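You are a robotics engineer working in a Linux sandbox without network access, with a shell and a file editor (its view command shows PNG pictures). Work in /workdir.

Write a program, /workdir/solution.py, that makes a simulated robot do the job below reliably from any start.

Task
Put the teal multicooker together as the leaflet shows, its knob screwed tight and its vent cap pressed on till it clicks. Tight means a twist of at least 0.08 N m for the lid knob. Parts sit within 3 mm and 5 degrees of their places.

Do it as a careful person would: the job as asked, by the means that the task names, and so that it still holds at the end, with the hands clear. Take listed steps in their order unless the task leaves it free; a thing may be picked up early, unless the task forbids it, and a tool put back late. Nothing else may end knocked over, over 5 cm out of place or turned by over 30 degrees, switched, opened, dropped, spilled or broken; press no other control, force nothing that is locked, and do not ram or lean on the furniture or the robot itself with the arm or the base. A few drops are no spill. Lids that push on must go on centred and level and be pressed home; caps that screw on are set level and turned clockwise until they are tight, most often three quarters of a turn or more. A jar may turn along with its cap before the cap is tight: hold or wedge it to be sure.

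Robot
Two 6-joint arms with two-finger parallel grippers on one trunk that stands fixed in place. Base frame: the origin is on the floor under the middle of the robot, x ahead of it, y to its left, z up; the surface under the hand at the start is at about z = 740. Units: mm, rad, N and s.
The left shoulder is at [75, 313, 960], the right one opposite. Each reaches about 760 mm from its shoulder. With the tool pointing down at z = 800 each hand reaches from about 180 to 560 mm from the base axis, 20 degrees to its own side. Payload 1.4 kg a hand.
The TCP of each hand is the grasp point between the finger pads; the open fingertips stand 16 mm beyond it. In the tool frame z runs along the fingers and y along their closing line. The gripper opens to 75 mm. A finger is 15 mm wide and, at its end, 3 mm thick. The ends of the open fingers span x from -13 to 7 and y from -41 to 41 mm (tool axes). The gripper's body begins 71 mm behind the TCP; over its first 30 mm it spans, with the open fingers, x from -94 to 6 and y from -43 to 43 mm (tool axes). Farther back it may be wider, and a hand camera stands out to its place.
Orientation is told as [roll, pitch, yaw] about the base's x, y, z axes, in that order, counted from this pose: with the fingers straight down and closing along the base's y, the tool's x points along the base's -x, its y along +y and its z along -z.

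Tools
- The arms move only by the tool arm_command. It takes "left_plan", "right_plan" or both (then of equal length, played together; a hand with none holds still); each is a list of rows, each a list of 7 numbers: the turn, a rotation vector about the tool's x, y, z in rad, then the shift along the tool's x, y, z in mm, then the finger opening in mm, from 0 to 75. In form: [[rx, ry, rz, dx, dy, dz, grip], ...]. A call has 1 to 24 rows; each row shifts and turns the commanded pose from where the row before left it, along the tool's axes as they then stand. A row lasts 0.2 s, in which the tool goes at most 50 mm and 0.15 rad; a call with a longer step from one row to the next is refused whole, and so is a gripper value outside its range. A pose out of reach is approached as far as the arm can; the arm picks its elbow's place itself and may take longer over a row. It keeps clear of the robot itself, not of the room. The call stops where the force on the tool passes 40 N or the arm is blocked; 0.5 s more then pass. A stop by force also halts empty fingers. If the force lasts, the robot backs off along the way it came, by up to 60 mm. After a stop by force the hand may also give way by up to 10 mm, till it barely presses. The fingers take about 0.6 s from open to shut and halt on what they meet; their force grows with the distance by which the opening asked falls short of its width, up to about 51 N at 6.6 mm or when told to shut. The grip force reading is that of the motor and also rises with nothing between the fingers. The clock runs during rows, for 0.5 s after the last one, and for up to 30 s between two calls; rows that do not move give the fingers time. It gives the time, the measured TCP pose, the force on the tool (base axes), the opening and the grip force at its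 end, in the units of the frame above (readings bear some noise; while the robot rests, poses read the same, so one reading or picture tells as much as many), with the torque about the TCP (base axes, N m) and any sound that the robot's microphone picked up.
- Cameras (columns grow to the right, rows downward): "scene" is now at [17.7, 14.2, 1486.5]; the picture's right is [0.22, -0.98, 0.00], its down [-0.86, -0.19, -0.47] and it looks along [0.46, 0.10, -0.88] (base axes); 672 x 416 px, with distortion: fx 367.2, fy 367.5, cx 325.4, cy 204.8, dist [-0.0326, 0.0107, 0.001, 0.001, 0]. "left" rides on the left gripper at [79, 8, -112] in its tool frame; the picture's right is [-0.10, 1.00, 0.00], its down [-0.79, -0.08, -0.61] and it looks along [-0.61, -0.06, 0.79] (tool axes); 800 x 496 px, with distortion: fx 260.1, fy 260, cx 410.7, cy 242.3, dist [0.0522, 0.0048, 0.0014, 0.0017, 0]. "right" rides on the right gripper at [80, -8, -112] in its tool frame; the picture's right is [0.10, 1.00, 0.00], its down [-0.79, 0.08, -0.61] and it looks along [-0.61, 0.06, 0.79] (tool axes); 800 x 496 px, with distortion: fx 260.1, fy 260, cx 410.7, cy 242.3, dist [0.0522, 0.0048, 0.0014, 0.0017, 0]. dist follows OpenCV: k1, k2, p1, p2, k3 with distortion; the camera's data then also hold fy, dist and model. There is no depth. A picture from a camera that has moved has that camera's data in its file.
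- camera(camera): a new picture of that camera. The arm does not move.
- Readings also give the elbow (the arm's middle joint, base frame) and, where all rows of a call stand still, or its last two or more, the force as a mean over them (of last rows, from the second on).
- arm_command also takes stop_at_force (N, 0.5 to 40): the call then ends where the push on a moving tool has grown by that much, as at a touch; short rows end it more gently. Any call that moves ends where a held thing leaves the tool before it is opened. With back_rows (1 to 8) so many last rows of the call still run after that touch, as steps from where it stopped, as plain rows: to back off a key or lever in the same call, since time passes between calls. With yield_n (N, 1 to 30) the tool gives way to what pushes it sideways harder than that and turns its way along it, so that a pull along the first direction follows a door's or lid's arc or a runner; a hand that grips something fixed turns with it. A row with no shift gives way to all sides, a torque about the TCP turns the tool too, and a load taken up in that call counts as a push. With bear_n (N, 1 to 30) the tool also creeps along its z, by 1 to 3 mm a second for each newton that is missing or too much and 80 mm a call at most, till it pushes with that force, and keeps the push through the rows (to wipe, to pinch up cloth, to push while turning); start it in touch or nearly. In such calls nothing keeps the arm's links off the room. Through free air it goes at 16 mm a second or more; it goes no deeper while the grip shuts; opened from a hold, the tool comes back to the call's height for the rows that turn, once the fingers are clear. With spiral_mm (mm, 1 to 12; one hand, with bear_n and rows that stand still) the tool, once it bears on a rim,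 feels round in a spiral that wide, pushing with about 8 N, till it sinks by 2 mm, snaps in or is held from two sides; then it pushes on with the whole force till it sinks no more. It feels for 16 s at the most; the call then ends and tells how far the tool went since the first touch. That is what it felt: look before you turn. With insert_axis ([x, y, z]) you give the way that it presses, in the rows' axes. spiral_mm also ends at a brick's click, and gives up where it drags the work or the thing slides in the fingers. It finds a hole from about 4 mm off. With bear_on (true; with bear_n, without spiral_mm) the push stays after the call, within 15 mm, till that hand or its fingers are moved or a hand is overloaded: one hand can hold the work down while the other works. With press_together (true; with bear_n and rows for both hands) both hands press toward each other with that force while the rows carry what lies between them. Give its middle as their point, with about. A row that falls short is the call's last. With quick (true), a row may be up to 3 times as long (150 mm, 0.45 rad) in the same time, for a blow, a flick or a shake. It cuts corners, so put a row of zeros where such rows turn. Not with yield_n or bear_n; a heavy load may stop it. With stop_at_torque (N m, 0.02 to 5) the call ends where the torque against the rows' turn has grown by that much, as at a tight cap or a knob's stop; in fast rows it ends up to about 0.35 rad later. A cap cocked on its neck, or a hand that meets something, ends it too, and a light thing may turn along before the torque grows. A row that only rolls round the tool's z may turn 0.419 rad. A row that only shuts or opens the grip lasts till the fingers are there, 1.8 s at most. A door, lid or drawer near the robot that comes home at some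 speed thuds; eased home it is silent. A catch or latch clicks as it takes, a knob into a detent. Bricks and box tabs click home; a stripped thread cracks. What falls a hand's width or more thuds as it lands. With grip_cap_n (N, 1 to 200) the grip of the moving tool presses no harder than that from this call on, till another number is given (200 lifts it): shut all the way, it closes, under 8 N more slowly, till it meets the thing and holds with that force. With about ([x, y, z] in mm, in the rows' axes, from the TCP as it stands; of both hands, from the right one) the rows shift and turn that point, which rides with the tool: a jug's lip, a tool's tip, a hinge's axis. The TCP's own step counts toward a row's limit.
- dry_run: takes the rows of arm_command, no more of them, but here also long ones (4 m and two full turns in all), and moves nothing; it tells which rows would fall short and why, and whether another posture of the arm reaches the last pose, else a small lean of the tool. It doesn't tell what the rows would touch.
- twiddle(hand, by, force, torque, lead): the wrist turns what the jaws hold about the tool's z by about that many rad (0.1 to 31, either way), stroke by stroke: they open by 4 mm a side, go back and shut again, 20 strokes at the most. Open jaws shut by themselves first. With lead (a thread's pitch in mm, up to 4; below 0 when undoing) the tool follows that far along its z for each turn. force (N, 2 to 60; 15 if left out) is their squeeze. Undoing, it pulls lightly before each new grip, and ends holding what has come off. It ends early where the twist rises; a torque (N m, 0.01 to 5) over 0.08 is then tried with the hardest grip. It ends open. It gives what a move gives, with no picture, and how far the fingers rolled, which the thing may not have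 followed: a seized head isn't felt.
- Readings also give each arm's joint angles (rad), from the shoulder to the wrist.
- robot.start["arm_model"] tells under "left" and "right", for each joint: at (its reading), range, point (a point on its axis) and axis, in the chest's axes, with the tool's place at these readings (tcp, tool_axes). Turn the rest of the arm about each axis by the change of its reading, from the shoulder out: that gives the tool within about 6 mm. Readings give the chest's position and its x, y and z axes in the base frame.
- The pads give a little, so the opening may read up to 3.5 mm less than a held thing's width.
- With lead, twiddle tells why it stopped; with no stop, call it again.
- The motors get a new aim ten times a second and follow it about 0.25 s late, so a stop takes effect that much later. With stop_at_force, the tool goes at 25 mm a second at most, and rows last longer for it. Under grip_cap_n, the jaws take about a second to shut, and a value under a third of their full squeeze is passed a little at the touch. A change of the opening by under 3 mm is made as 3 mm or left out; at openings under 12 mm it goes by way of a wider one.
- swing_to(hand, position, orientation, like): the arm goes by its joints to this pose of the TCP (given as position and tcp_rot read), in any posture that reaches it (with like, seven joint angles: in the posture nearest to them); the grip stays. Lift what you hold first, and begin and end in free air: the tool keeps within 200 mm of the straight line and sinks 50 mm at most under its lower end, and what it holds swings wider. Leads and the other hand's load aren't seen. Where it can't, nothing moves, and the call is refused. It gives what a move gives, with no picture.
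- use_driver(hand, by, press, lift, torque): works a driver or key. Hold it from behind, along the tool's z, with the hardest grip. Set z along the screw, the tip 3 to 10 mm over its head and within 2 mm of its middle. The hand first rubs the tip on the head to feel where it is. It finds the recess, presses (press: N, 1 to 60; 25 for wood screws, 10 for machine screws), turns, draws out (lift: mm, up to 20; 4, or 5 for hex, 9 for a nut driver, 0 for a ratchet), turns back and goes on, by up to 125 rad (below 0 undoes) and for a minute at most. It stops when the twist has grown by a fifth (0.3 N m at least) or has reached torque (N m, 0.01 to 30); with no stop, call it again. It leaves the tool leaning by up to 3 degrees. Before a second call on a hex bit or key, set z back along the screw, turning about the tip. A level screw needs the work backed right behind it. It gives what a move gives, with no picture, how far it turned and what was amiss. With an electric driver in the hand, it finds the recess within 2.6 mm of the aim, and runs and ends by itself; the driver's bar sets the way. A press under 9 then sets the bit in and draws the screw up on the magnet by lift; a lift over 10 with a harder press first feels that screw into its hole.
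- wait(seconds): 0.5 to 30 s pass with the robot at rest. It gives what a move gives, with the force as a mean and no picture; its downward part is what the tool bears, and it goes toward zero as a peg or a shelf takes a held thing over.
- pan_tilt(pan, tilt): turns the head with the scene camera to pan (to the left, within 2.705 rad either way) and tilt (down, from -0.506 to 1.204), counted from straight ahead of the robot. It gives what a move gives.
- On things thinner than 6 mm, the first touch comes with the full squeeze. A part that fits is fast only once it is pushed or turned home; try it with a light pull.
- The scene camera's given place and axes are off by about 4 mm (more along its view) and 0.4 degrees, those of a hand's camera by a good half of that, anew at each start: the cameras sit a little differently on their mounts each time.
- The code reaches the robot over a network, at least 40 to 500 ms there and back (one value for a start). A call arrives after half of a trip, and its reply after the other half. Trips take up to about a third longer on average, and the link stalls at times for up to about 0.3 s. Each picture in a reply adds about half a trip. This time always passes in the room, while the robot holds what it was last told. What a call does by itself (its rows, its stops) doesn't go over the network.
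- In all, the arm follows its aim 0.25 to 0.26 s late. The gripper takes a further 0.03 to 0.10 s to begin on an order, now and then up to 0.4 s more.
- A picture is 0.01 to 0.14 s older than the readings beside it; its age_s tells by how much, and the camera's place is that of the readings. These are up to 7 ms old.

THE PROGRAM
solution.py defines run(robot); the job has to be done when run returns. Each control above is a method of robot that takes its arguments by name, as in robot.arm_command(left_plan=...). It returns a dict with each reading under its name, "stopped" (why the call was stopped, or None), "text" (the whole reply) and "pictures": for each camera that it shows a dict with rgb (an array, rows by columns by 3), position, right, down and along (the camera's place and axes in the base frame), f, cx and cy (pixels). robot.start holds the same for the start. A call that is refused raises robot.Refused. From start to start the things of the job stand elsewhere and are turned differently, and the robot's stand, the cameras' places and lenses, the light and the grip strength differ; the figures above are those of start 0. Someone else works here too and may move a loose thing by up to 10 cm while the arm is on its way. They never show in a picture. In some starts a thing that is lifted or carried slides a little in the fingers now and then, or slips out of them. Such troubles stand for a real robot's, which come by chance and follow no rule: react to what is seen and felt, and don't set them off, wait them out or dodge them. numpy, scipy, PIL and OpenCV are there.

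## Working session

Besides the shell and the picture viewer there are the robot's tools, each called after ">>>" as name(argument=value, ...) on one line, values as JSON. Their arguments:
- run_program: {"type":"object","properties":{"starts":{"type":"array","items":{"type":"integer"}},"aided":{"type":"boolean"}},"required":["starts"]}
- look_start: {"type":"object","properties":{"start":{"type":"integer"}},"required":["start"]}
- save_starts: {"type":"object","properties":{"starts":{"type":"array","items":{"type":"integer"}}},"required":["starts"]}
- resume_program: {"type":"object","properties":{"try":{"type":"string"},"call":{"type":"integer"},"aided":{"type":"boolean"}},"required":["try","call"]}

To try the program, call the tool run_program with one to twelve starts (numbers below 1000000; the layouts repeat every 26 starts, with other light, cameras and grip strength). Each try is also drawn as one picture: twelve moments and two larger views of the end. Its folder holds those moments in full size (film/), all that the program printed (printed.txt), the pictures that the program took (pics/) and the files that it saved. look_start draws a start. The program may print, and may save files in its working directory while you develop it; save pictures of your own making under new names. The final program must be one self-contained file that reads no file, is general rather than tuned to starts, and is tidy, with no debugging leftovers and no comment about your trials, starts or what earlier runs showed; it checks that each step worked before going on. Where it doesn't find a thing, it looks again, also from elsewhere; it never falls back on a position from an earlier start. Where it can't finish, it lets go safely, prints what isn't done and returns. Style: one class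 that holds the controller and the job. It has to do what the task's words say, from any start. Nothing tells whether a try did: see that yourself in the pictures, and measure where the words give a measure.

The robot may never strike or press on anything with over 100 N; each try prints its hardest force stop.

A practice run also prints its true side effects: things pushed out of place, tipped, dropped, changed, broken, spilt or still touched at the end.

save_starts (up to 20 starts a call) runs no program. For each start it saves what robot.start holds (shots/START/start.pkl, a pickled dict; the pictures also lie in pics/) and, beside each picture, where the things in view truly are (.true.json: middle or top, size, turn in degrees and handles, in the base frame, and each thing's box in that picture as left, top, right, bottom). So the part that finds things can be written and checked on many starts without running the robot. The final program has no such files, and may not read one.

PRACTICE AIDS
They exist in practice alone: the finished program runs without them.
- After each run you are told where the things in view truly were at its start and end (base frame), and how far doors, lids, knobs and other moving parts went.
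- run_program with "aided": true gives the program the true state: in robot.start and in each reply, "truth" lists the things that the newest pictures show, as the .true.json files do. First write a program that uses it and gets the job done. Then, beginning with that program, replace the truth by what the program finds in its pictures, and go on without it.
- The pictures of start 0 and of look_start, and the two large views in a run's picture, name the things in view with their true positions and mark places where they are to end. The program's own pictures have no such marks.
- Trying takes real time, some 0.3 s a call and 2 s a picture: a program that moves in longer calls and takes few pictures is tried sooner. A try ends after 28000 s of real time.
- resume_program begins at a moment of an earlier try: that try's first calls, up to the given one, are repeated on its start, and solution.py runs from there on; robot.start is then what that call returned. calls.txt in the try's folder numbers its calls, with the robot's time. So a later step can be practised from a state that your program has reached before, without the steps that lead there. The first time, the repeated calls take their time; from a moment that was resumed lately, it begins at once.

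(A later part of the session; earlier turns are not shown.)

```bash
cd /workdir && cat src/d_plan.py
```

```text
    # ------------------------------------------------------------ planning

    # Balls (x, y, z, radius) that cover a finger, whose pad is at y = 0, and the rest of the hand.
    FINGER_BALLS = np.array(
        [(x, thick / 2, z, max(thick / 2, 2.5))
         for z, back, thick in ((13.5, -9, 4), (8, -13, 5), (2, -17, 6), (-6, -23, 8), (-16, -32, 11),
                                (-28, -47, 17), (-43, -78, 24), (-58, -90, 26))
         for x in np.linspace(7 - max(thick / 2, 2.5), back + max(thick / 2, 2.5), 3 + (z < -20))])
    HAND_BALLS = np.array(
        [(x, y, -79, 18) for x in (-78, -43, -8) for y in (-30, 0, 30)]
        + [(-44, 0, z, 36) for z in (-110, -140, -170)]
        + [(x, 0, -125, 12) for x in (5, 30, 55)] + [(89, y, -123, 21) for y in (-12, 12)], float)
    TILTS = np.array([-24, -16, -8, 0, 8, 16, 24, 32, 40, 46, 51, 60]) * DEG

    def hand_balls(self, gap):
        finger = self.FINGER_BALLS + [0, gap / 2, 0, 0]
        return np.vstack([finger, finger * [1, -1, 1, 1], self.HAND_BALLS])

    def balls_of(self, arm, joints, gap):
        """Middles and radii of balls that cover the hand, wrist and forearm at these joint readings."""
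        links, hand = self.true_links(arm, joints), self.hand_balls(gap)
        groups = [(5, hand[:, :3], hand[:, 3]), (4, [(-35, 0, -5), (-62, 0, -5)], [38, 38]),
                  (2, np.outer(np.linspace(0, arm.lengths[1], 6), UP), [58, 48, 36, 32, 32, 42])]
        return (np.concatenate([carry(links[..., k, :, :], points) for k, points, _ in groups], -2),
                np.concatenate([radii for _, _, radii in groups]))

    def bodies_but(self, *parts):
        return [(part.shape, part.pose) for part in self.known_parts() if not part.holder and part not in parts]

    @staticmethod
    def gaps_to(bodies, balls, radii):
        """The least gap between each set of balls and the bodies, up to about 60 mm."""
        gaps, radii = np.full(balls.shape[:-1], 60.0), np.broadcast_to(radii, balls.shape[:-1])
        for shape, pose in bodies:
            local = carry(invert(pose), balls)
            near = (norm(local - shape.middle) - radii < shape.size + 60) & (local[..., 2] - radii < shape.height + 60)
            gaps[near] = np.minimum(gaps[near], distance_to(shape, local[near]) - radii[near])
        return gaps.min(-1)

    def gaps_to_room(self, balls, radii):
        """The least gap to the wall, the counter, the leaflets behind the parts and the robot's own plate."""
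        x, y, z = np.moveaxis(balls, -1, 0)
        table = self.bounds
        back = max([table.front + 412] + [pose[0, 3] + 35 for _, pose in self.bodies_but()])
        gaps = [y - table.right + 10,
                np.maximum(table.left + 25 - y, z - 935), np.maximum(table.left + 80 - y, z - 1200),
                np.maximum(back + 0.15 * (z - TABLE_Z) - x, z - 1020), np.maximum(x - 178, z - 913)]
        return (np.min(gaps, 0) - radii).min(-1)

    @staticmethod
    def strain(arm, joints):
        """The cost of a posture: high near a joint's end or a straight elbow, endless beyond."""
        margin = np.minimum(joints - arm.limits[:, 0], arm.limits[:, 1] - joints)
        margin[..., 2] = np.minimum(margin[..., 2], (joints[..., 2] - arm.zeros[2] - 0.2) / 2.5)
        with np.errstate(invalid="ignore"):
            return np.where(margin.min(-1) > 0.05, 4 * np.exp(-np.maximum(margin, 0) / 0.1).sum(-1), np.inf)

    def grasps_of(self, part):
        """All ways to hold the part, as arrays over the hand's heading (24 steps) and the kind of hold. blindness is
        the cost of having the camera so steep over the part that it hardly sees the foot."""
        grips, sides, tilts = zip(*[(grip, side, tilt) for grip in part.grips
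                                    for side in ((-1, 1) if grip.radius else (1,)) for tilt in self.TILTS])
        ahead = np.array([frame((0, side * grip.radius, grip.height), turn((0, -tilt, 0)) @ FINGERS_DOWN) @ frame(-PAD)
                          for grip, side, tilt in zip(grips, sides, tilts)])
        costs = np.array([[grip.cost if heading in grip.headings else np.inf for grip in grips]
                          for heading in range(0, 360, 15)])
        costs[:, [grip.radius > 0 and tilt < -20 * DEG for grip, tilt in zip(grips, tilts)]] = np.inf
        askew = np.array(tilts) / DEG - [grip.tilt for grip in grips]
        return SimpleNamespace(tools=upright((0, 0, 0), np.arange(24) * 15 * DEG)[:, None] @ ahead, grips=grips,
                               costs=costs + (askew / 22) ** 2, blindness=(np.minimum(askew + 10, 0) / 9) ** 2)

    def costs_at(self, arm, part, pose, rise, bodies, setting=False):
        """For each grasp, the cost of having the hand on the part at this pose and so much above it."""
        grasps = self.grasps_of(part)
        joints = np.array([self.joints_to_reach(arm, shifted(pose, up * UP) @ grasps.tools)
                           for up in (0, rise / 2, rise)])
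        costs = self.strain(arm, joints).max(0) + np.resize(part.failures[arm.hand, setting], len(grasps.grips))
        costs += np.nan_to_num(0.25 * joints[0, ..., 5] ** 2 + 1.5 * (joints[0, ..., 4] - np.pi / 2) ** 2)
        gaps = np.array([grip.width + 8 if setting else grip.opening for grip in grasps.grips])
        for gap in np.unique(gaps):
            tried = np.isfinite(costs) & (gaps == gap)
            if tried.any():
                balls, radii = self.balls_of(arm, joints[:, tried], gap)
                things = self.gaps_to(bodies, balls, radii).min(0) - (0 if setting else 3)
                room = self.gaps_to_room(balls, radii).min(0)
                floor = (balls[..., 2] - radii - TABLE_Z).min((0, 2))
                blocked = (things < 0) | (floor < 0.5) | (room < -12)
                costs[tried] += np.where(blocked, np.inf, 4 * np.exp(-things / 5) + 4 * np.exp(-room / 10))
        if setting:
            costs += grasps.blindness
        else:
            sight = carry(pose @ grasps.tools[np.isfinite(costs)], np.linspace(arm.mount[:3, 3], PAD, 10)[:7])
            costs[np.isfinite(costs)] += 3 * (self.gaps_to(bodies, sight, 0.0) < 8)
        return costs

    def costs_of_arms(self, *arguments, **options):
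        return np.array([self.costs_at(arm, *arguments, **options) for arm in self.arms.values()])

    def best_move(self, part, taking, setting, turns, first_turn=0):
        """The cheapest arm, grasp and turn (in steps of 15 degrees) for a move between two tables of costs."""
        taking = np.roll(taking, -first_turn, 1) + self.grasps_of(part).costs
        total = np.array([taking + np.roll(setting, -steps, 1) for steps in turns])
        turn_index, hand, *grasp = np.unravel_index(total.argmin(), total.shape)
        return SimpleNamespace(cost=total.min(), arm=self.arms[HANDS[hand]], grasp=tuple(grasp),
                               part=part, yaw=turns[turn_index] * 15 * DEG, spot=None)

    @staticmethod
    def turns_of(part):
        return range(0, 24, round(part.period / (15 * DEG)) or 1)

    def seat_of(self, part):
        """Where the part belongs: on the part under it, and as near to the cooker's own axis as that allows."""
        under, cooker = (self.place_of(self.parts[name]) for name in (SEATS[part.name].under, "cooker"))
        seat = carry(under, [SEATS[part.name].place])[0]
        if part.name in ("rack", "basket", "lid"):
            seat[:2] += np.clip((cooker[:2, 3] - seat[:2]) / 2, -0.5, 0.5)
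        return upright(seat, yaw_of(cooker))

    def lift_of(self, part):
        """How far the part has to rise to come free."""
        place = self.place_of(part)[:3, 3]
        if part.name in SEATS and place[2] > TABLE_Z + 20 and self.parts[SEATS[part.name].under].pose is not None:
            return max(self.seat_of(part)[2, 3] + SEATS[part.name].entry - place[2], 0) + 18
        return 22.0

    @staticmethod
    def hover_of(part):
        """How far above its grasp the hand stops to look."""
        return part.shape.height - part.grips[0].height + 40

    def taking_costs(self, part):
        """The costs of taking the part where it is; of a held part, only the present grasp counts."""
        grasps = self.grasps_of(part)
        if part.pose is None:
            return np.full((len(HANDS), *grasps.costs.shape), np.inf)
        if not part.holder:
            rise = max(self.hover_of(part), self.lift_of(part))
            return self.costs_of_arms(part, part.pose, rise, self.bodies_but(part))
        misfit = norm((part.pose @ grasps.tools - np.eye(4))[..., :3, :] * [50, 50, 50, 1]).sum(-1) + grasps.costs / 100
        present = misfit == misfit.min()
        return np.array([np.where(present & (arm is part.holder), 0, np.inf) for arm in self.arms.values()])

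    def crowding(self, part, places):
        """The cost of standing the part at each place: endless where it has no room on the table."""
        points = carry(places, part.shape.corners)
        gaps = np.minimum(self.gaps_to(self.bodies_but(part), points * [1, 1, 0] + (TABLE_Z + 10) * UP, 0.0),
                          self.gaps_to(self.bodies_but(part), points, 0.0))
        edge = points[..., part.shape.corners[:, 2] < 20, 0].min(-1) - self.bounds.front
        inside = np.array([self.overlaps(part, place) for place in places])
        costs = 8 * np.exp(-gaps / 18) + 4 * np.exp(-np.abs(edge) / 15)
        return np.where((gaps > 12) & (edge > 10) & ~inside, costs, np.inf)

    RELAY_COST, CAP_PUSH, KNOB_PUSH = 7.0, 34.0, 12.0

    def plan_relay(self, part, taking, seating):
        """The best move to a place on the table from where the part can be taken anew."""
        spots = upright(table_grid(self.bounds.front + np.arange(40, 300, 35), range(-420, 421, 35)))
        crowding, best = self.crowding(part, spots), SimpleNamespace(cost=np.inf)
        reaches = np.array([norm(spots[:, :2, 3] - arm.base[:2]) for arm in self.arms.values()])
        takers, seaters = (np.isfinite(table).any((1, 2)) for table in (taking, seating))
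        far = sum(np.abs(reaches[able] - 340).min(0, initial=1e4) for able in (takers, seaters))
        tried = []
        for index in np.argsort(crowding + far / 40):
            spot = spots[index]
            if len(tried) < 14 and np.isfinite(crowding[index]) and all(norm(spot[:2, 3] - t) > 60 for t in tried):
                tried.append(spot[:2, 3])
                there = self.costs_of_arms(part, spot, self.hover_of(part), self.bodies_but(part))
                for steps in range(round(part.period / (15 * DEG)) or 1):
                    move = self.best_move(part, taking, there, (np.array(self.turns_of(part)) + steps) % 24)
                    move.cost += self.best_move(part, there, seating, self.turns_of(part), steps).cost
                    move.cost, move.spot = move.cost + crowding[index] + self.RELAY_COST, spot
                    turned = spot[None] @ upright((0, 0, 0), move.yaw)
                    if move.cost < best.cost and np.isfinite(self.crowding(part, turned)):
                        best = move
        return best

    def plan(self, part, direct=True):
        """The part's next move: to its seat or, where that is much easier, first to another place on the table."""
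        taking = self.taking_costs(part)
        seating = self.costs_of_arms(part, self.seat_of(part), SEATS[part.name].entry + 20, self.bodies_but(part),
                                     setting=True)
        move = self.best_move(part, taking, seating + (0 if direct else np.inf), self.turns_of(part))
        if move.cost > seating.min() + 2 * self.RELAY_COST:
            move = min(move, self.plan_relay(part, taking, seating), key=lambda move: move.cost)
        if np.isfinite(move.cost):
            return move
        if direct and not part.holder and not np.isfinite(taking + self.grasps_of(part).costs).any():
            return self.plan_clearing(part)
        raise Setback(f"there is no way to move the {part.name}")

    def plan_clearing(self, part):
        """The move that takes away a neighbour which keeps the hands from the part."""
        for other in self.known_parts():
            if other.name in SEATS and other is not part and not other.seated:
                costs = self.costs_of_arms(part, part.pose, self.hover_of(part), self.bodies_but(part, other))
                if np.isfinite(costs + self.grasps_of(part).costs).any():
                    return self.plan(other, direct=False)
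        raise Setback(f"no hand reaches the {part.name}")

    def plan_stroke(self, part, pose, bodies, turns):
        """The arm and grasp that turn the part best, where it is, by one of these turns (in steps of 15 degrees)."""
        costs, moves = self.costs_of_arms(part, pose, 25, bodies), []
        for steps in turns:
            swept = np.mean([np.roll(costs, -step, 1) for step in range(min(steps, 0), max(steps, 0) + 1)], 0)
            moves.append(self.best_move(part, swept + 30 / max(abs(steps), 1), np.zeros_like(costs), [steps]))
        return min(moves, key=lambda move: move.cost)

    def plan_press(self, pose, bodies):
        """The arm and grasp that can best press the cap down at this pose."""
        cap = self.parts["cap"]
        costs = self.costs_of_arms(cap, pose, 25, bodies)
        for table, arm in zip(costs, self.arms.values()):
            able = np.isfinite(table)
            if able.any():
                joints = self.joints_to_reach(arm, pose @ self.grasps_of(cap).tools[able])
                table[able] += np.maximum(self.CAP_PUSH - self.hardest_push(arm, joints), 0)
        return self.best_move(cap, costs, np.zeros_like(costs), [0])

    def ease_at(self, stand, takings):
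        """The cost of pressing the cap and of putting the cup and the paddle into a cooker that stands so."""
        places = {"cooker": stand}
        for name, seat in SEATS.items():
            places[name] = places[seat.under] @ frame(seat.place)
        stack = [(SHAPES[name], places[name]) for name in ("cooker", "basket", "lid", "knob", "cap")]
        cost = 2 * self.plan_press(places["cap"], stack[:3]).cost
        for name, taking in takings.items():
            part = self.parts[name]
            seating = self.costs_of_arms(part, places[name], SEATS[name].entry + 20, stack, setting=True)
            cost += min(self.best_move(part, taking, seating, self.turns_of(part)).cost,
                        (seating + self.grasps_of(part).costs).min() + 2 * self.RELAY_COST)
        return cost

    def plan_stand(self):
        """The move that brings the cooker to where the arms reach all its seats; no spot if it stands well."""
        cooker = self.parts["cooker"]
        takings = {name: self.taking_costs(self.parts[name]) for name in ("cup", "paddle")}
        taking, pose = self.taking_costs(cooker), self.place_of(cooker)

        def knob_cost(spot):
            return 2 * self.plan_stroke(self.parts["knob"], shifted(spot, KNOB_HEIGHT * UP), [], (-4, -6, -9)).cost

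        staying = np.inf if cooker.holder else knob_cost(pose) + self.ease_at(pose, takings) - 12
        best, yaws = SimpleNamespace(cost=staying, spot=None), np.arange(24) * 15 * DEG
        for spot in self.free_spots(cooker, yaws):
            crowding, cost = self.crowding(cooker, spot @ upright((0, 0, 0), yaws)), knob_cost(spot)
            there = self.costs_of_arms(cooker, spot, 22, self.bodies_but(cooker))
            for steps in range(self.random.integers(2), 24, 2):
                move = self.best_move(cooker, taking, there, [steps])
                move.cost, move.spot = move.cost / 2 + cost + crowding[steps], spot
                if move.cost < best.cost:
                    move.cost += self.ease_at(spot @ upright((0, 0, 0), move.yaw), takings)
                    best = min(best, move, key=lambda move: move.cost)
        return best

    def free_spots(self, cooker, yaws):
        """A few places, well within reach of both arms, where the cooker has room at one of these turns."""
        places = table_grid(max(self.bounds.front + 105, 330) + np.arange(0, 161, 10), range(-170, 171, 10))
        reach = np.min([norm((places - arm.base)[:, :2]) for arm in self.arms.values()], 0)
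        found = []
        for place in places[np.argsort(np.maximum(reach, 350) + np.abs(places[:, 1]) / 8)]:
            wanted = len(found) < 10 and all(norm(place - other) > 35 for other in found)
            if wanted and not self.overlaps(cooker, upright(place)):
                if np.isfinite(self.crowding(cooker, upright(place, yaws))).any():
                    found.append(place)
        return [upright(place) for place in found]

    def way_cost(self, arm, path, bodies):
        """The cost of a way through joint readings (length, nearness to things, a held part's tilt and height), the
        share of that which is risk, and by how much it cuts into the least room that it should keep."""
        joints = along(path, np.linspace(0, 1, 49))
        tools = self.true_links(arm, joints)[:, 5]
        lengths = norm(np.diff(tools[:, :3, 3], axis=0)) + 80 * norm(np.diff(joints, axis=0))
        balls, radii = self.balls_of(arm, joints, max(arm.gap, arm.opening))
        risk = 0.0
        if arm.held:
            places = tools @ arm.held.pose
            tilts = np.arccos(np.minimum(places[:, 2, 2], 1))
            risk += ((tilts.max() - max(tilts[0], tilts[-1])) / (15 * DEG)) ** 2
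            risk += (places[:, 2, 3].max() - places[[0, -1], 2, 3].max()) / 12
            balls = np.concatenate([balls, carry(places, arm.held.shape.corners[::2])], 1)
            radii = np.r_[radii, np.zeros(balls.shape[1] - len(radii))]
        gaps = np.array([self.gaps_to(bodies, balls, radii), self.gaps_to_room(balls, radii) + 10,
                         (balls[..., 2] - radii - TABLE_Z).min(1)])
        cut = max(0, (np.minimum(gaps[:, [0, -1]].min(1), 15) - 2 - gaps.min(1)).max())
        risk += lengths @ np.exp((22 - gaps[:, 1:]) / 8).sum(0) / 30 + 20 * cut
        return SimpleNamespace(cost=lengths.sum() / 100 + risk, risk=risk, cut=cut, path=path)

    def route(self, arm, goal):
        """Joint waypoints to the goal, by way of a point over each end, that keep clear of everything."""
        bodies, ends = self.bodies_but(), np.array([arm.joints, goal])
        tools, offsets = self.true_links(arm, ends)[:, 5], np.zeros((2, 3))
        best = self.way_cost(arm, ends, bodies)
        for attempt in range(600):
            searched = attempt >= (100 if arm.held else 25) or best.path is ends
            if searched and best.risk < 0.3 + attempt / 40 or attempt > 200 and not best.cut:
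                break
            wide = min(60 + attempt, 200)
            fresh = self.random.uniform([-wide, -wide, 0], [60, wide, 260], (2, 3))
            fresh *= self.random.uniform(0, 1.2, (2, 1))
            changed = offsets + self.random.normal(0, [25, 25, 40], (2, 3))
            tried = np.where(self.random.random((2, 1)) < 0.3, offsets, changed if attempt % 2 else fresh)
            vias = self.joints_to_reach(arm, frame(tried) @ tools)
            vias[:, 3:] = np.clip(vias[:, 3:], arm.limits[3:, 0] + 0.1, arm.limits[3:, 1] - 0.1)
            if np.isfinite(self.strain(arm, vias)).all():
                way = self.way_cost(arm, np.vstack([ends[0], vias, ends[1]]), bodies)
                if way.cost < best.cost:
                    best, offsets = way, tried
        if best.cut > 6:
            raise Setback(f"there is no clear way for the {arm.hand} arm")
        return best.path[1:]
```

```bash
cd /workdir && cat dev/sum.sh dev/dbg.py dev/p10.py dev/rec.py dev/load.py dev/resume.py dev/p15.py; ls runs/042_start244 | head -20; grep -n -i -E "setback|held up|force" runs/042_start244/trace.txt | head -20
```

```text
#!/bin/bash
# sum.sh run-number: setbacks and end check of each start
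for d in /workdir/runs/$1_start*; do echo "== $(basename $d) $(wc -l < $d/calls.txt) calls, $(grep -c STAND $d/trace.txt) stands"; grep -hE "RECOVER|END|TEXT" $d/trace.txt | grep -v "heard: snap" | sed -E 's/ +/ /g' | cut -c1-${2:-170} | head -${3:-12}; tail -1 $d/printed.txt | grep -v together | cut -c1-100; done


NAMES={'mini multicooker':'cooker','inner pot':'pot','steam rack':'rack','steamer basket':'basket','steel lid':'lid','drip cup':'cup','rice paddle':'paddle','vent cap':'cap','lid knob':'knob'}
import time as _time
def instrument(A, rec, pics=True):
    out = open("trace.txt", "w")
    def log(*a): print("%3d" % (len(rec.log) - 1), *a, file=out, flush=True)
    import builtins
    globals()["print"] = lambda *a, **k: (builtins.print(*a, **k), log("RECOVER", *a) if a and str(a[0]).startswith("Setback") else None)
    A.log = log; A.T = {}; A.views = []
    def wrapm(name, after=None, before=None):
        f = getattr(A, name)
        def g(*a, **k):
            if before: before(*a, **k)
            r = f(*a, **k)
            if after: after(r, *a, **k)
            return r
        setattr(A, name, g)
    def rel(p):
        if p.name not in SEATS or A.parts[SEATS[p.name][0]].pose is None: return ""
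        P = A.place_of(p); d = P[:3, 3] - A.seat_of(p)[:3, 3]
        if norm(d[:2]) > 30: return ""
        return "off %s tilt %.1f yaw %.1f" % (d, tilt_of(P) / DEG, wrap(yaw_of(P) - yaw_of(A.seat_of(p)), p.period) / DEG if p.period else 0)
    A.rel = rel
    def looked(v, cam, *w):
        T = {NAMES[t["name"]]: t for t in rec.log[-1][2].get("truth", []) if t["name"] in NAMES} if not isinstance(rec.log[-1][2].get("truth"), dict) else {}
        A.T.update(T); o = ""
        for p in {p.name: p for p in w}.values():
            if p.pose is None: continue
            P = A.place_of(p); o += " | %s %s %s" % (p.name, P[:3, 3], rel(p))
            if p.holder: o += " inhand %s %s" % (p.pose[:3, 3], turn_of(p.pose[:3, :3] @ A.h0.T) / DEG)
            if p.name in T:
                t = T[p.name]; m = carry(P, [p.shape.middle])[0]
                o += " ERR %s ttilt %s" % (m - t["centre"], t.get("tilt")) + (" dyaw %.0f" % (wrap(yaw_of(P) - t["yaw"] * DEG, p.period) / DEG) if p.period else "")
        log("look", cam, " ".join("%s%.2f" % (n[:3], x) for n, x in v.shares.items() if x), o)
        if pics:
            im = np.clip(v.rgb[:, :, ::-1] * 0.85, 0, 255).astype(np.uint8)
            im = cv2.resize(im, None, fx=2, fy=2, interpolation=cv2.INTER_CUBIC)
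            for p in A.known_parts():
                if p in w or v.shares.get(p.name):
                    e = A.edges_of(v, p, A.place_of(p))
                    if len(e.points):
                        for u, t in zip(A.pixels(v, carry(invert(A.eye_of(v)) @ A.place_of(p), e.points)), e.trust):
                            cv2.circle(im, tuple(((u + .5) * 2 - .5).round().astype(int)), 1, (255, 0, 255) if t > .9 else (0, 255, 0), -1)
            cv2.imwrite("o%03d.jpg" % (len(rec.log) - 1), im)
    def dump(*a, **k):
        st = {k: v for k, v in vars(A).items() if k in ("bounds", "gains", "arms", "parts", "errors", "cover", "front_lead")}
        kept = {n: (p.grips, p.shape) for n, p in A.parts.items()}
        for p in A.parts.values(): p.grips = p.shape = None
        pickle.dump(st, open("s%03d.pkl" % len(rec.log), "wb"))
        for n, p in A.parts.items(): p.grips, p.shape = kept[n]
    wrapm("look", looked, dump)
    def handed(r, part, holder):
        if holder: A.h0 = part.pose[:3, :3].copy()
    wrapm("hand_over", handed)
    def slid(r, arm, tool, *a, **k):
        log("  slide", arm.hand[0], "miss", A.miss(arm, tool), "bias", (arm.bias * 1000).round().astype(int), "push", arm.push, rel(arm.held) if arm.held else "", "" if r else "STOPPED")
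    wrapm("slide", slid)
    def called(r, control, **k):
        lines = [l for l in r["text"].split("\n") if not any(x in l for x in ("_position", "_tcp_rot", "_wrist_force", "_torque", "_finger_gap", "_grasp_force", "_joint angles", "_elbow", "chest", "head pan", "time:", "joints allow", "mean force", "stops so far"))]
        if any(lines) or r["stopped"]: log("  TEXT", r["stopped"], lines)
    wrapm("call", called)
    def taking(move):
        part = move.part; log("TAKE", part.name, move.arm.hand, "cost %.1f" % move.cost, "heading", move.grasp[0] * 15, "kind", move.grasp[1] // len(A.TILTS), "tilt %.0f" % (A.TILTS[move.grasp[1] % len(A.TILTS)] / DEG), "spot", None if move.spot is None else move.spot[:2, 3], "yaw %.0f" % (move.yaw / DEG), "t %.0f" % _time.process_time())
    wrapm("grasp", None, lambda m, **k: taking(m))
    wrapm("set_down", None, lambda a, s: log("SETDOWN", a.held.name, s[:2, 3]))
    wrapm("centred", lambda r, p, *a: log("CENTRED", p.name, r, (p.pose - A.parts["cooker"].pose)[:2, 3], "true", trueoff(p.name), trueoff("pot")))
    def trueoff(n):
        if n not in A.T or "cooker" not in A.T: return None
        c = A.T["cooker"]; C = upright(c["centre"], c["yaw"] * DEG) @ frame((0, 2.5, 0))
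        return np.array(A.T[n]["centre"][:2]) - C[:2, 3]
    wrapm("insert", None, lambda m: log("INSERT", m.part.name)); wrapm("stand_down", None, lambda m: log("STAND", m.part.name)); wrapm("release", None, lambda *a: log("LETGO"))
    wrapm("adopt", lambda r, v, p, f: log("FOUND", v.camera, p.name, p.pose[:3, 3], "yaw %.0f share %.2f" % (yaw_of(p.pose) / DEG, f.share), A.T.get(p.name, {}).get("centre")))
    wrapm("find_on_seat", lambda r, v, p: log("ONSEAT", v.camera, p.name, None if p.pose is None else rel(p), p.seated))
    wrapm("check_front", lambda r, v: log("FRONT", v.camera, "%.0f yaw %.0f" % (A.front_lead, yaw_of(A.place_of(A.parts["cooker"])) / DEG), A.T.get("cooker", {}).get("yaw")))
    wrapm("find_table", lambda r, m: log("TABLE", vars(r)))
    wrapm("wiggle", lambda r, arm, place, h, radii: log("  WIGGLED", A.n1 - A.n0, rel(arm.held)) if A.n1 > A.n0 else None, lambda *a: setattr(A, "n0", A.n1))
    A.n1 = 0; wrapm("drive", lambda *a, **k: setattr(A, "n1", A.n1 + 1))
    wrapm("forget", None, lambda p: log("FORGET", p.name))
    wrapm("set_fingers", lambda r, arm, o: log("  fingers", o, arm.gap))
    wrapm("travel", lambda r, arm, q: log("  travel", arm.hand, q * 100, "bias", arm.bias * 1000))


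def endcheck(A, rec):
    T = {NAMES[t["name"]]: t for t in rec.camera(camera="scene").get("truth", []) if t["name"] in NAMES}
    if "cooker" not in T: return
    T = {**A.T, **T}
    c = T["cooker"]; C = upright(c["centre"], c["yaw"] * DEG) @ frame((0, 2.5, 0))
    want = dict(pot=(0, 822), rack=(0, 808), basket=(0, 870), lid=(0, 909), cap=(VENT_X, 913), knob=(0, 935), cup=(-HOLDER_X, 801), paddle=(HOLDER_X, 842))
    o = "END"
    for n, (x, z) in want.items():
        if n in T:
            t = T[n]; d = carry(invert(C), [t["centre"]])[0]
            o += " %s[%.1f %+d%s%s]" % (n[:3], np.hypot(d[0] - x, d[1]), t["centre"][2] - z, " y%+d" % (wrap((t["yaw"] - c["yaw"]) * DEG, PERIODS[n]) / DEG) if n in PERIODS else "", " t%s" % t["tilt"] if t.get("tilt") else "")
    A.log(o)


def run(robot):
    rec = Recorder(robot)
    A = Assembler(rec); instrument(A, rec)
    try:
        A.run()
        endcheck(A, rec)
    finally:
        rec.save()


# ---- development hooks
import pickle, sys, traceback
np.set_printoptions(precision=1, suppress=True, linewidth=220)


class Recorder:
    def __init__(self, robot):
        self.robot, self.Refused = robot, robot.Refused
        self.start = robot.start
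        self.log = [("start", {}, self.slim(robot.start))]

    def slim(self, reply):
        r = dict(reply)
        r["pictures"] = {k: {a: b for a, b in v.items() if a != "rgb"} for k, v in r.get("pictures", {}).items()}
        return r

    def __getattr__(self, name):
        def call(**kw):
            reply = getattr(self.robot, name)(**kw)
            self.log.append((name, kw, self.slim(reply)))
            return reply
        return call

    def save(self):
        pickle.dump(self.log, open("log.pkl", "wb"))
import sys,glob,json,pickle,os,time
os.environ['OMP_NUM_THREADS']='1';os.environ['OPENBLAS_NUM_THREADS']='1'
exec(''.join(open(f).read() for f in sorted(glob.glob('/workdir/src/[a-y]_*.py'))))
np.set_printoptions(precision=1,suppress=True,linewidth=200)
NAMES={'mini multicooker':'cooker','inner pot':'pot','steam rack':'rack','steamer basket':'basket','steel lid':'lid','drip cup':'cup','rice paddle':'paddle','vent cap':'cap','lid knob':'knob'}
def truth(s):
    W={}
    for c in ['scene','left','right']:
        for t in json.load(open(f'/workdir/shots/{s%26}/pics/000_{c}.true.json'))['things']:
            if t['name'] in NAMES:
                n=NAMES[t['name']]; W[n]=upright((*t['centre'][:2],740),t['yaw']*DEG)@frame((0,2.5*(n=='cooker'),0))
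    return W
def start(s): return pickle.load(open(f'/workdir/shots/{s}/start.pkl','rb'))
def loadpic(path):
    c=json.load(open(path+'.json')); c['rgb']=cv2.imread(path+'.png')[:,:,::-1].copy(); return c
def overlay(A,view,s=2,raw=None):
    im=cv2.resize(np.clip(view.rgb[:,:,::-1],0,255).astype(np.uint8),None,fx=s,fy=s,interpolation=cv2.INTER_CUBIC)
    for p in A.known_parts():
        e=A.edges_of(view,p,A.place_of(p))
        if len(e.points):
            for u,t in zip(A.pixels(view,carry(invert(A.eye_of(view))@A.place_of(p),e.points)),e.trust):
                cv2.circle(im,tuple(((u+.5)*s-.5).round().astype(int)),1,(255,0,255) if t>.9 else (0,255,0),-1)
    return im
def loadlog(folder):
    log=pickle.load(open(folder+'/log.pkl','rb'))
    files={c:iter(sorted(glob.glob(f'{folder}/pics/*_{c}.png'),key=lambda f:int(os.path.basename(f).split('_')[0]))) for c in ('scene','left','right')}
    for i,(name,kw,r) in enumerate(log):
        for c,p in r['pictures'].items():
            f=next(files[c],None)
            if f: p['rgb']=cv2.imread(f)[:,:,::-1].copy(); p['file']=f
    return log
def sheet(ims,cols,path='/workdir/v.png'):
    ims=list(ims)
    while len(ims)%cols: ims.append(np.zeros_like(ims[0]))
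    cv2.imwrite(path,np.vstack([np.hstack(ims[i:i+cols]) for i in range(0,len(ims),cols)]))
def at(folder,i,log=None):
    """The Assembler just before look number i, and that picture."""
    log=log or loadlog(folder)
    A=Assembler(SimpleNamespace(start=log[0][2])); vars(A).update(pickle.load(open('%s/s%03d.pkl'%(folder,i),'rb')))
    for q in A.parts.values(): q.grips=LID_BY_KNOB if q.name=='lid' and A.parts['knob'].merged else GRIPS[q.name]
    for q in A.parts.values(): q.shape=SHAPES[q.name] if q.name!='lid' or not A.parts['cap'].merged else LID_WITH['knob' if A.parts['knob'].merged else 'cap']
    for q in A.parts.values(): vars(q).update({k:v for k,v in vars(A.make_part(q.name,q.rows)).items() if k not in vars(q)}); q.failures=A.make_part(q.name,q.rows).failures
    for a in A.arms.values(): vars(a).setdefault('skew',np.zeros(3))
    cam=log[i][1]['camera']; v=A.make_view(cam,log[i][2]['pictures'][cam]); v.shares={}; return A,v
def scatter(x,y,xl,yl,title,size=(300,220),col=None):
    W,H=size; im=np.full((H,W,3),255,np.uint8)
    P=lambda a,b:(int((a-xl[0])/(xl[1]-xl[0])*W),int(H-(b-yl[0])/(yl[1]-yl[0])*H))
    for g in range(int(yl[0])//5*5,int(yl[1])+1,5): cv2.line(im,P(xl[0],g),P(xl[1],g),(220,220,220) if g else (120,120,120))
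    cv2.line(im,P(0,yl[0]),P(0,yl[1]),(120,120,120))
    for k,(a,b) in enumerate(zip(x,y)): cv2.circle(im,P(a,b),2,(200,60,0) if col is None else col[k],-1)
    cv2.putText(im,title,(3,14),0,0.45,(0,0,0)); cv2.rectangle(im,(0,0),(W-1,H-1),(0,0,0)); return im
def status(A,v,p,pose=None,s=2,crop=True):
    """Overlay: green found, red missed, yellow weak; a tick shows the offset x4."""
    pose=A.place_of(p) if pose is None else pose
    e=A.edges_of(v,p,pose); px,n,_=A.projected(v,e,invert(A.eye_of(v))@pose); off,sure=A.nearest_edges(v,e,px,n,3.5)
    im=cv2.resize(np.clip(v.rgb[:,:,::-1]*0.85,0,255).astype(np.uint8),None,fx=s,fy=s,interpolation=cv2.INTER_CUBIC)
    U=lambda u:tuple(((u+.5)*s-.5).round().astype(int))
    for u,m,o,su in zip(px,n,off,sure):
        c=(0,255,255) if su<0.5 else (0,255,0) if abs(o)<1.1 else (0,0,255)
        cv2.circle(im,U(u),2,c,-1)
        if su>=0.5: cv2.line(im,U(u),U(u+3*o*m),c,1)
    if crop:
        c=((px.min(0)+px.max(0))/2*s).astype(int); W,H=800,620; x=int(np.clip(c[0]-W/2,0,im.shape[1]-W)); y=int(np.clip(c[1]-H/2,0,im.shape[0]-H)); im=im[y:y+H,x:x+W]
    return im


def restore(robot, folder, i):
    """The Assembler as it was just before look i of an earlier try (resume at call i - 1)."""
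    rec = Recorder(robot)
    log = pickle.load(open("/workdir/runs/%s/log.pkl" % folder, "rb"))
    A = Assembler(SimpleNamespace(start=log[0][2])); A.robot = rec
    vars(A).update(pickle.load(open("/workdir/runs/%s/s%03d.pkl" % (folder, i), "rb")))
    for q in A.parts.values():
        q.grips = LID_BY_KNOB if q.name == "lid" and A.parts["knob"].merged else GRIPS[q.name]
        q.shape = SHAPES[q.name] if q.name != "lid" or not A.parts["cap"].merged else LID_WITH["knob" if A.parts["knob"].merged else "cap"]
    for q in A.parts.values(): vars(q).update({k:v for k,v in vars(A.make_part(q.name,q.rows)).items() if k not in vars(q)}); q.failures=A.make_part(q.name,q.rows).failures
    for a in A.arms.values(): vars(a).setdefault('skew', np.zeros(3))
    rec.log = [("start", {}, log[0][2])] + [("x", {}, {"pictures": {}})] * (i - 1)
    instrument(A, rec); A.h0 = np.eye(3); A.searched = True
    return A, rec

def run(robot):
    A, rec = restore(robot, "035_start160", 503)
    try:
        cup, cooker = A.parts["cup"], A.parts["cooker"]; arm = cup.holder; seat = SEATS["cup"]
        A.loosen(cup, 0.3, tilt=0.5 * DEG, yaw=3 * DEG); A.square_in_hand(cup); arm.width = arm.gap
        for off in [(0, 0), (0, 0), (0, 0), (1.5, 0), (-1.5, 0), (0, 1.5), (0, -1.5), (2.5, 0), (-2.5, 0), (0, 2.5), (0, -2.5)]:
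            arm.push = 0.0
            A.settle(arm, A.tool_for(arm, shifted(A.seat_of(cup), (seat.entry + 12) * UP)), 4.0)
            A.settle(arm, A.tool_for(arm, shifted(A.seat_of(cup), (*off, seat.entry + 8))), 2.0)
            A.watch(arm, cooker)
            n = len(rec.log)
            ok = A.enter(arm, shifted(A.seat_of(cup), (*off, 0)))
            A.log("RESULT", off, ok, "calls", len(rec.log) - n, "end %.1f" % A.height_over(cup, A.seat_of(cup)), "skew", arm.skew)
            A.bear_down(arm, A.tool(arm), 0.0)
            A.back_off(arm, A.lift_of(cup) - 6 if ok else 8)
    finally:
        rec.save()
calls.txt
film
film.png
log.pkl
o004.jpg
o006.jpg
o009.jpg
o012.jpg
o015.jpg
o017.jpg
o021.jpg
o031.jpg
o033.jpg
o034.jpg
o036.jpg
o038.jpg
o040.jpg
o042.jpg
o044.jpg
o046.jpg
419:415 RECOVER Setback: the knob isn't down in its place.
480:478   TEXT stopped in row 1 (left hand): the force on the tool passed its limit at 40 N (the readings are from after the stop); the commanded pose is now the measured one ['stopped in row 1 (left hand): the force on the tool passed its limit at 40 N (the readings are from after the stop); the commanded pose is now the measured one']
482:478 RECOVER Setback: the left hand is held up.
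483:479   TEXT stopped in row 3 (left hand): the force on the tool passed its limit at 40 N (the readings are from after the stop); the commanded pose is now the measured one ['stopped in row 3 (left hand): the force on the tool passed its limit at 40 N (the readings are from after the stop); the commanded pose is now the measured one']
```

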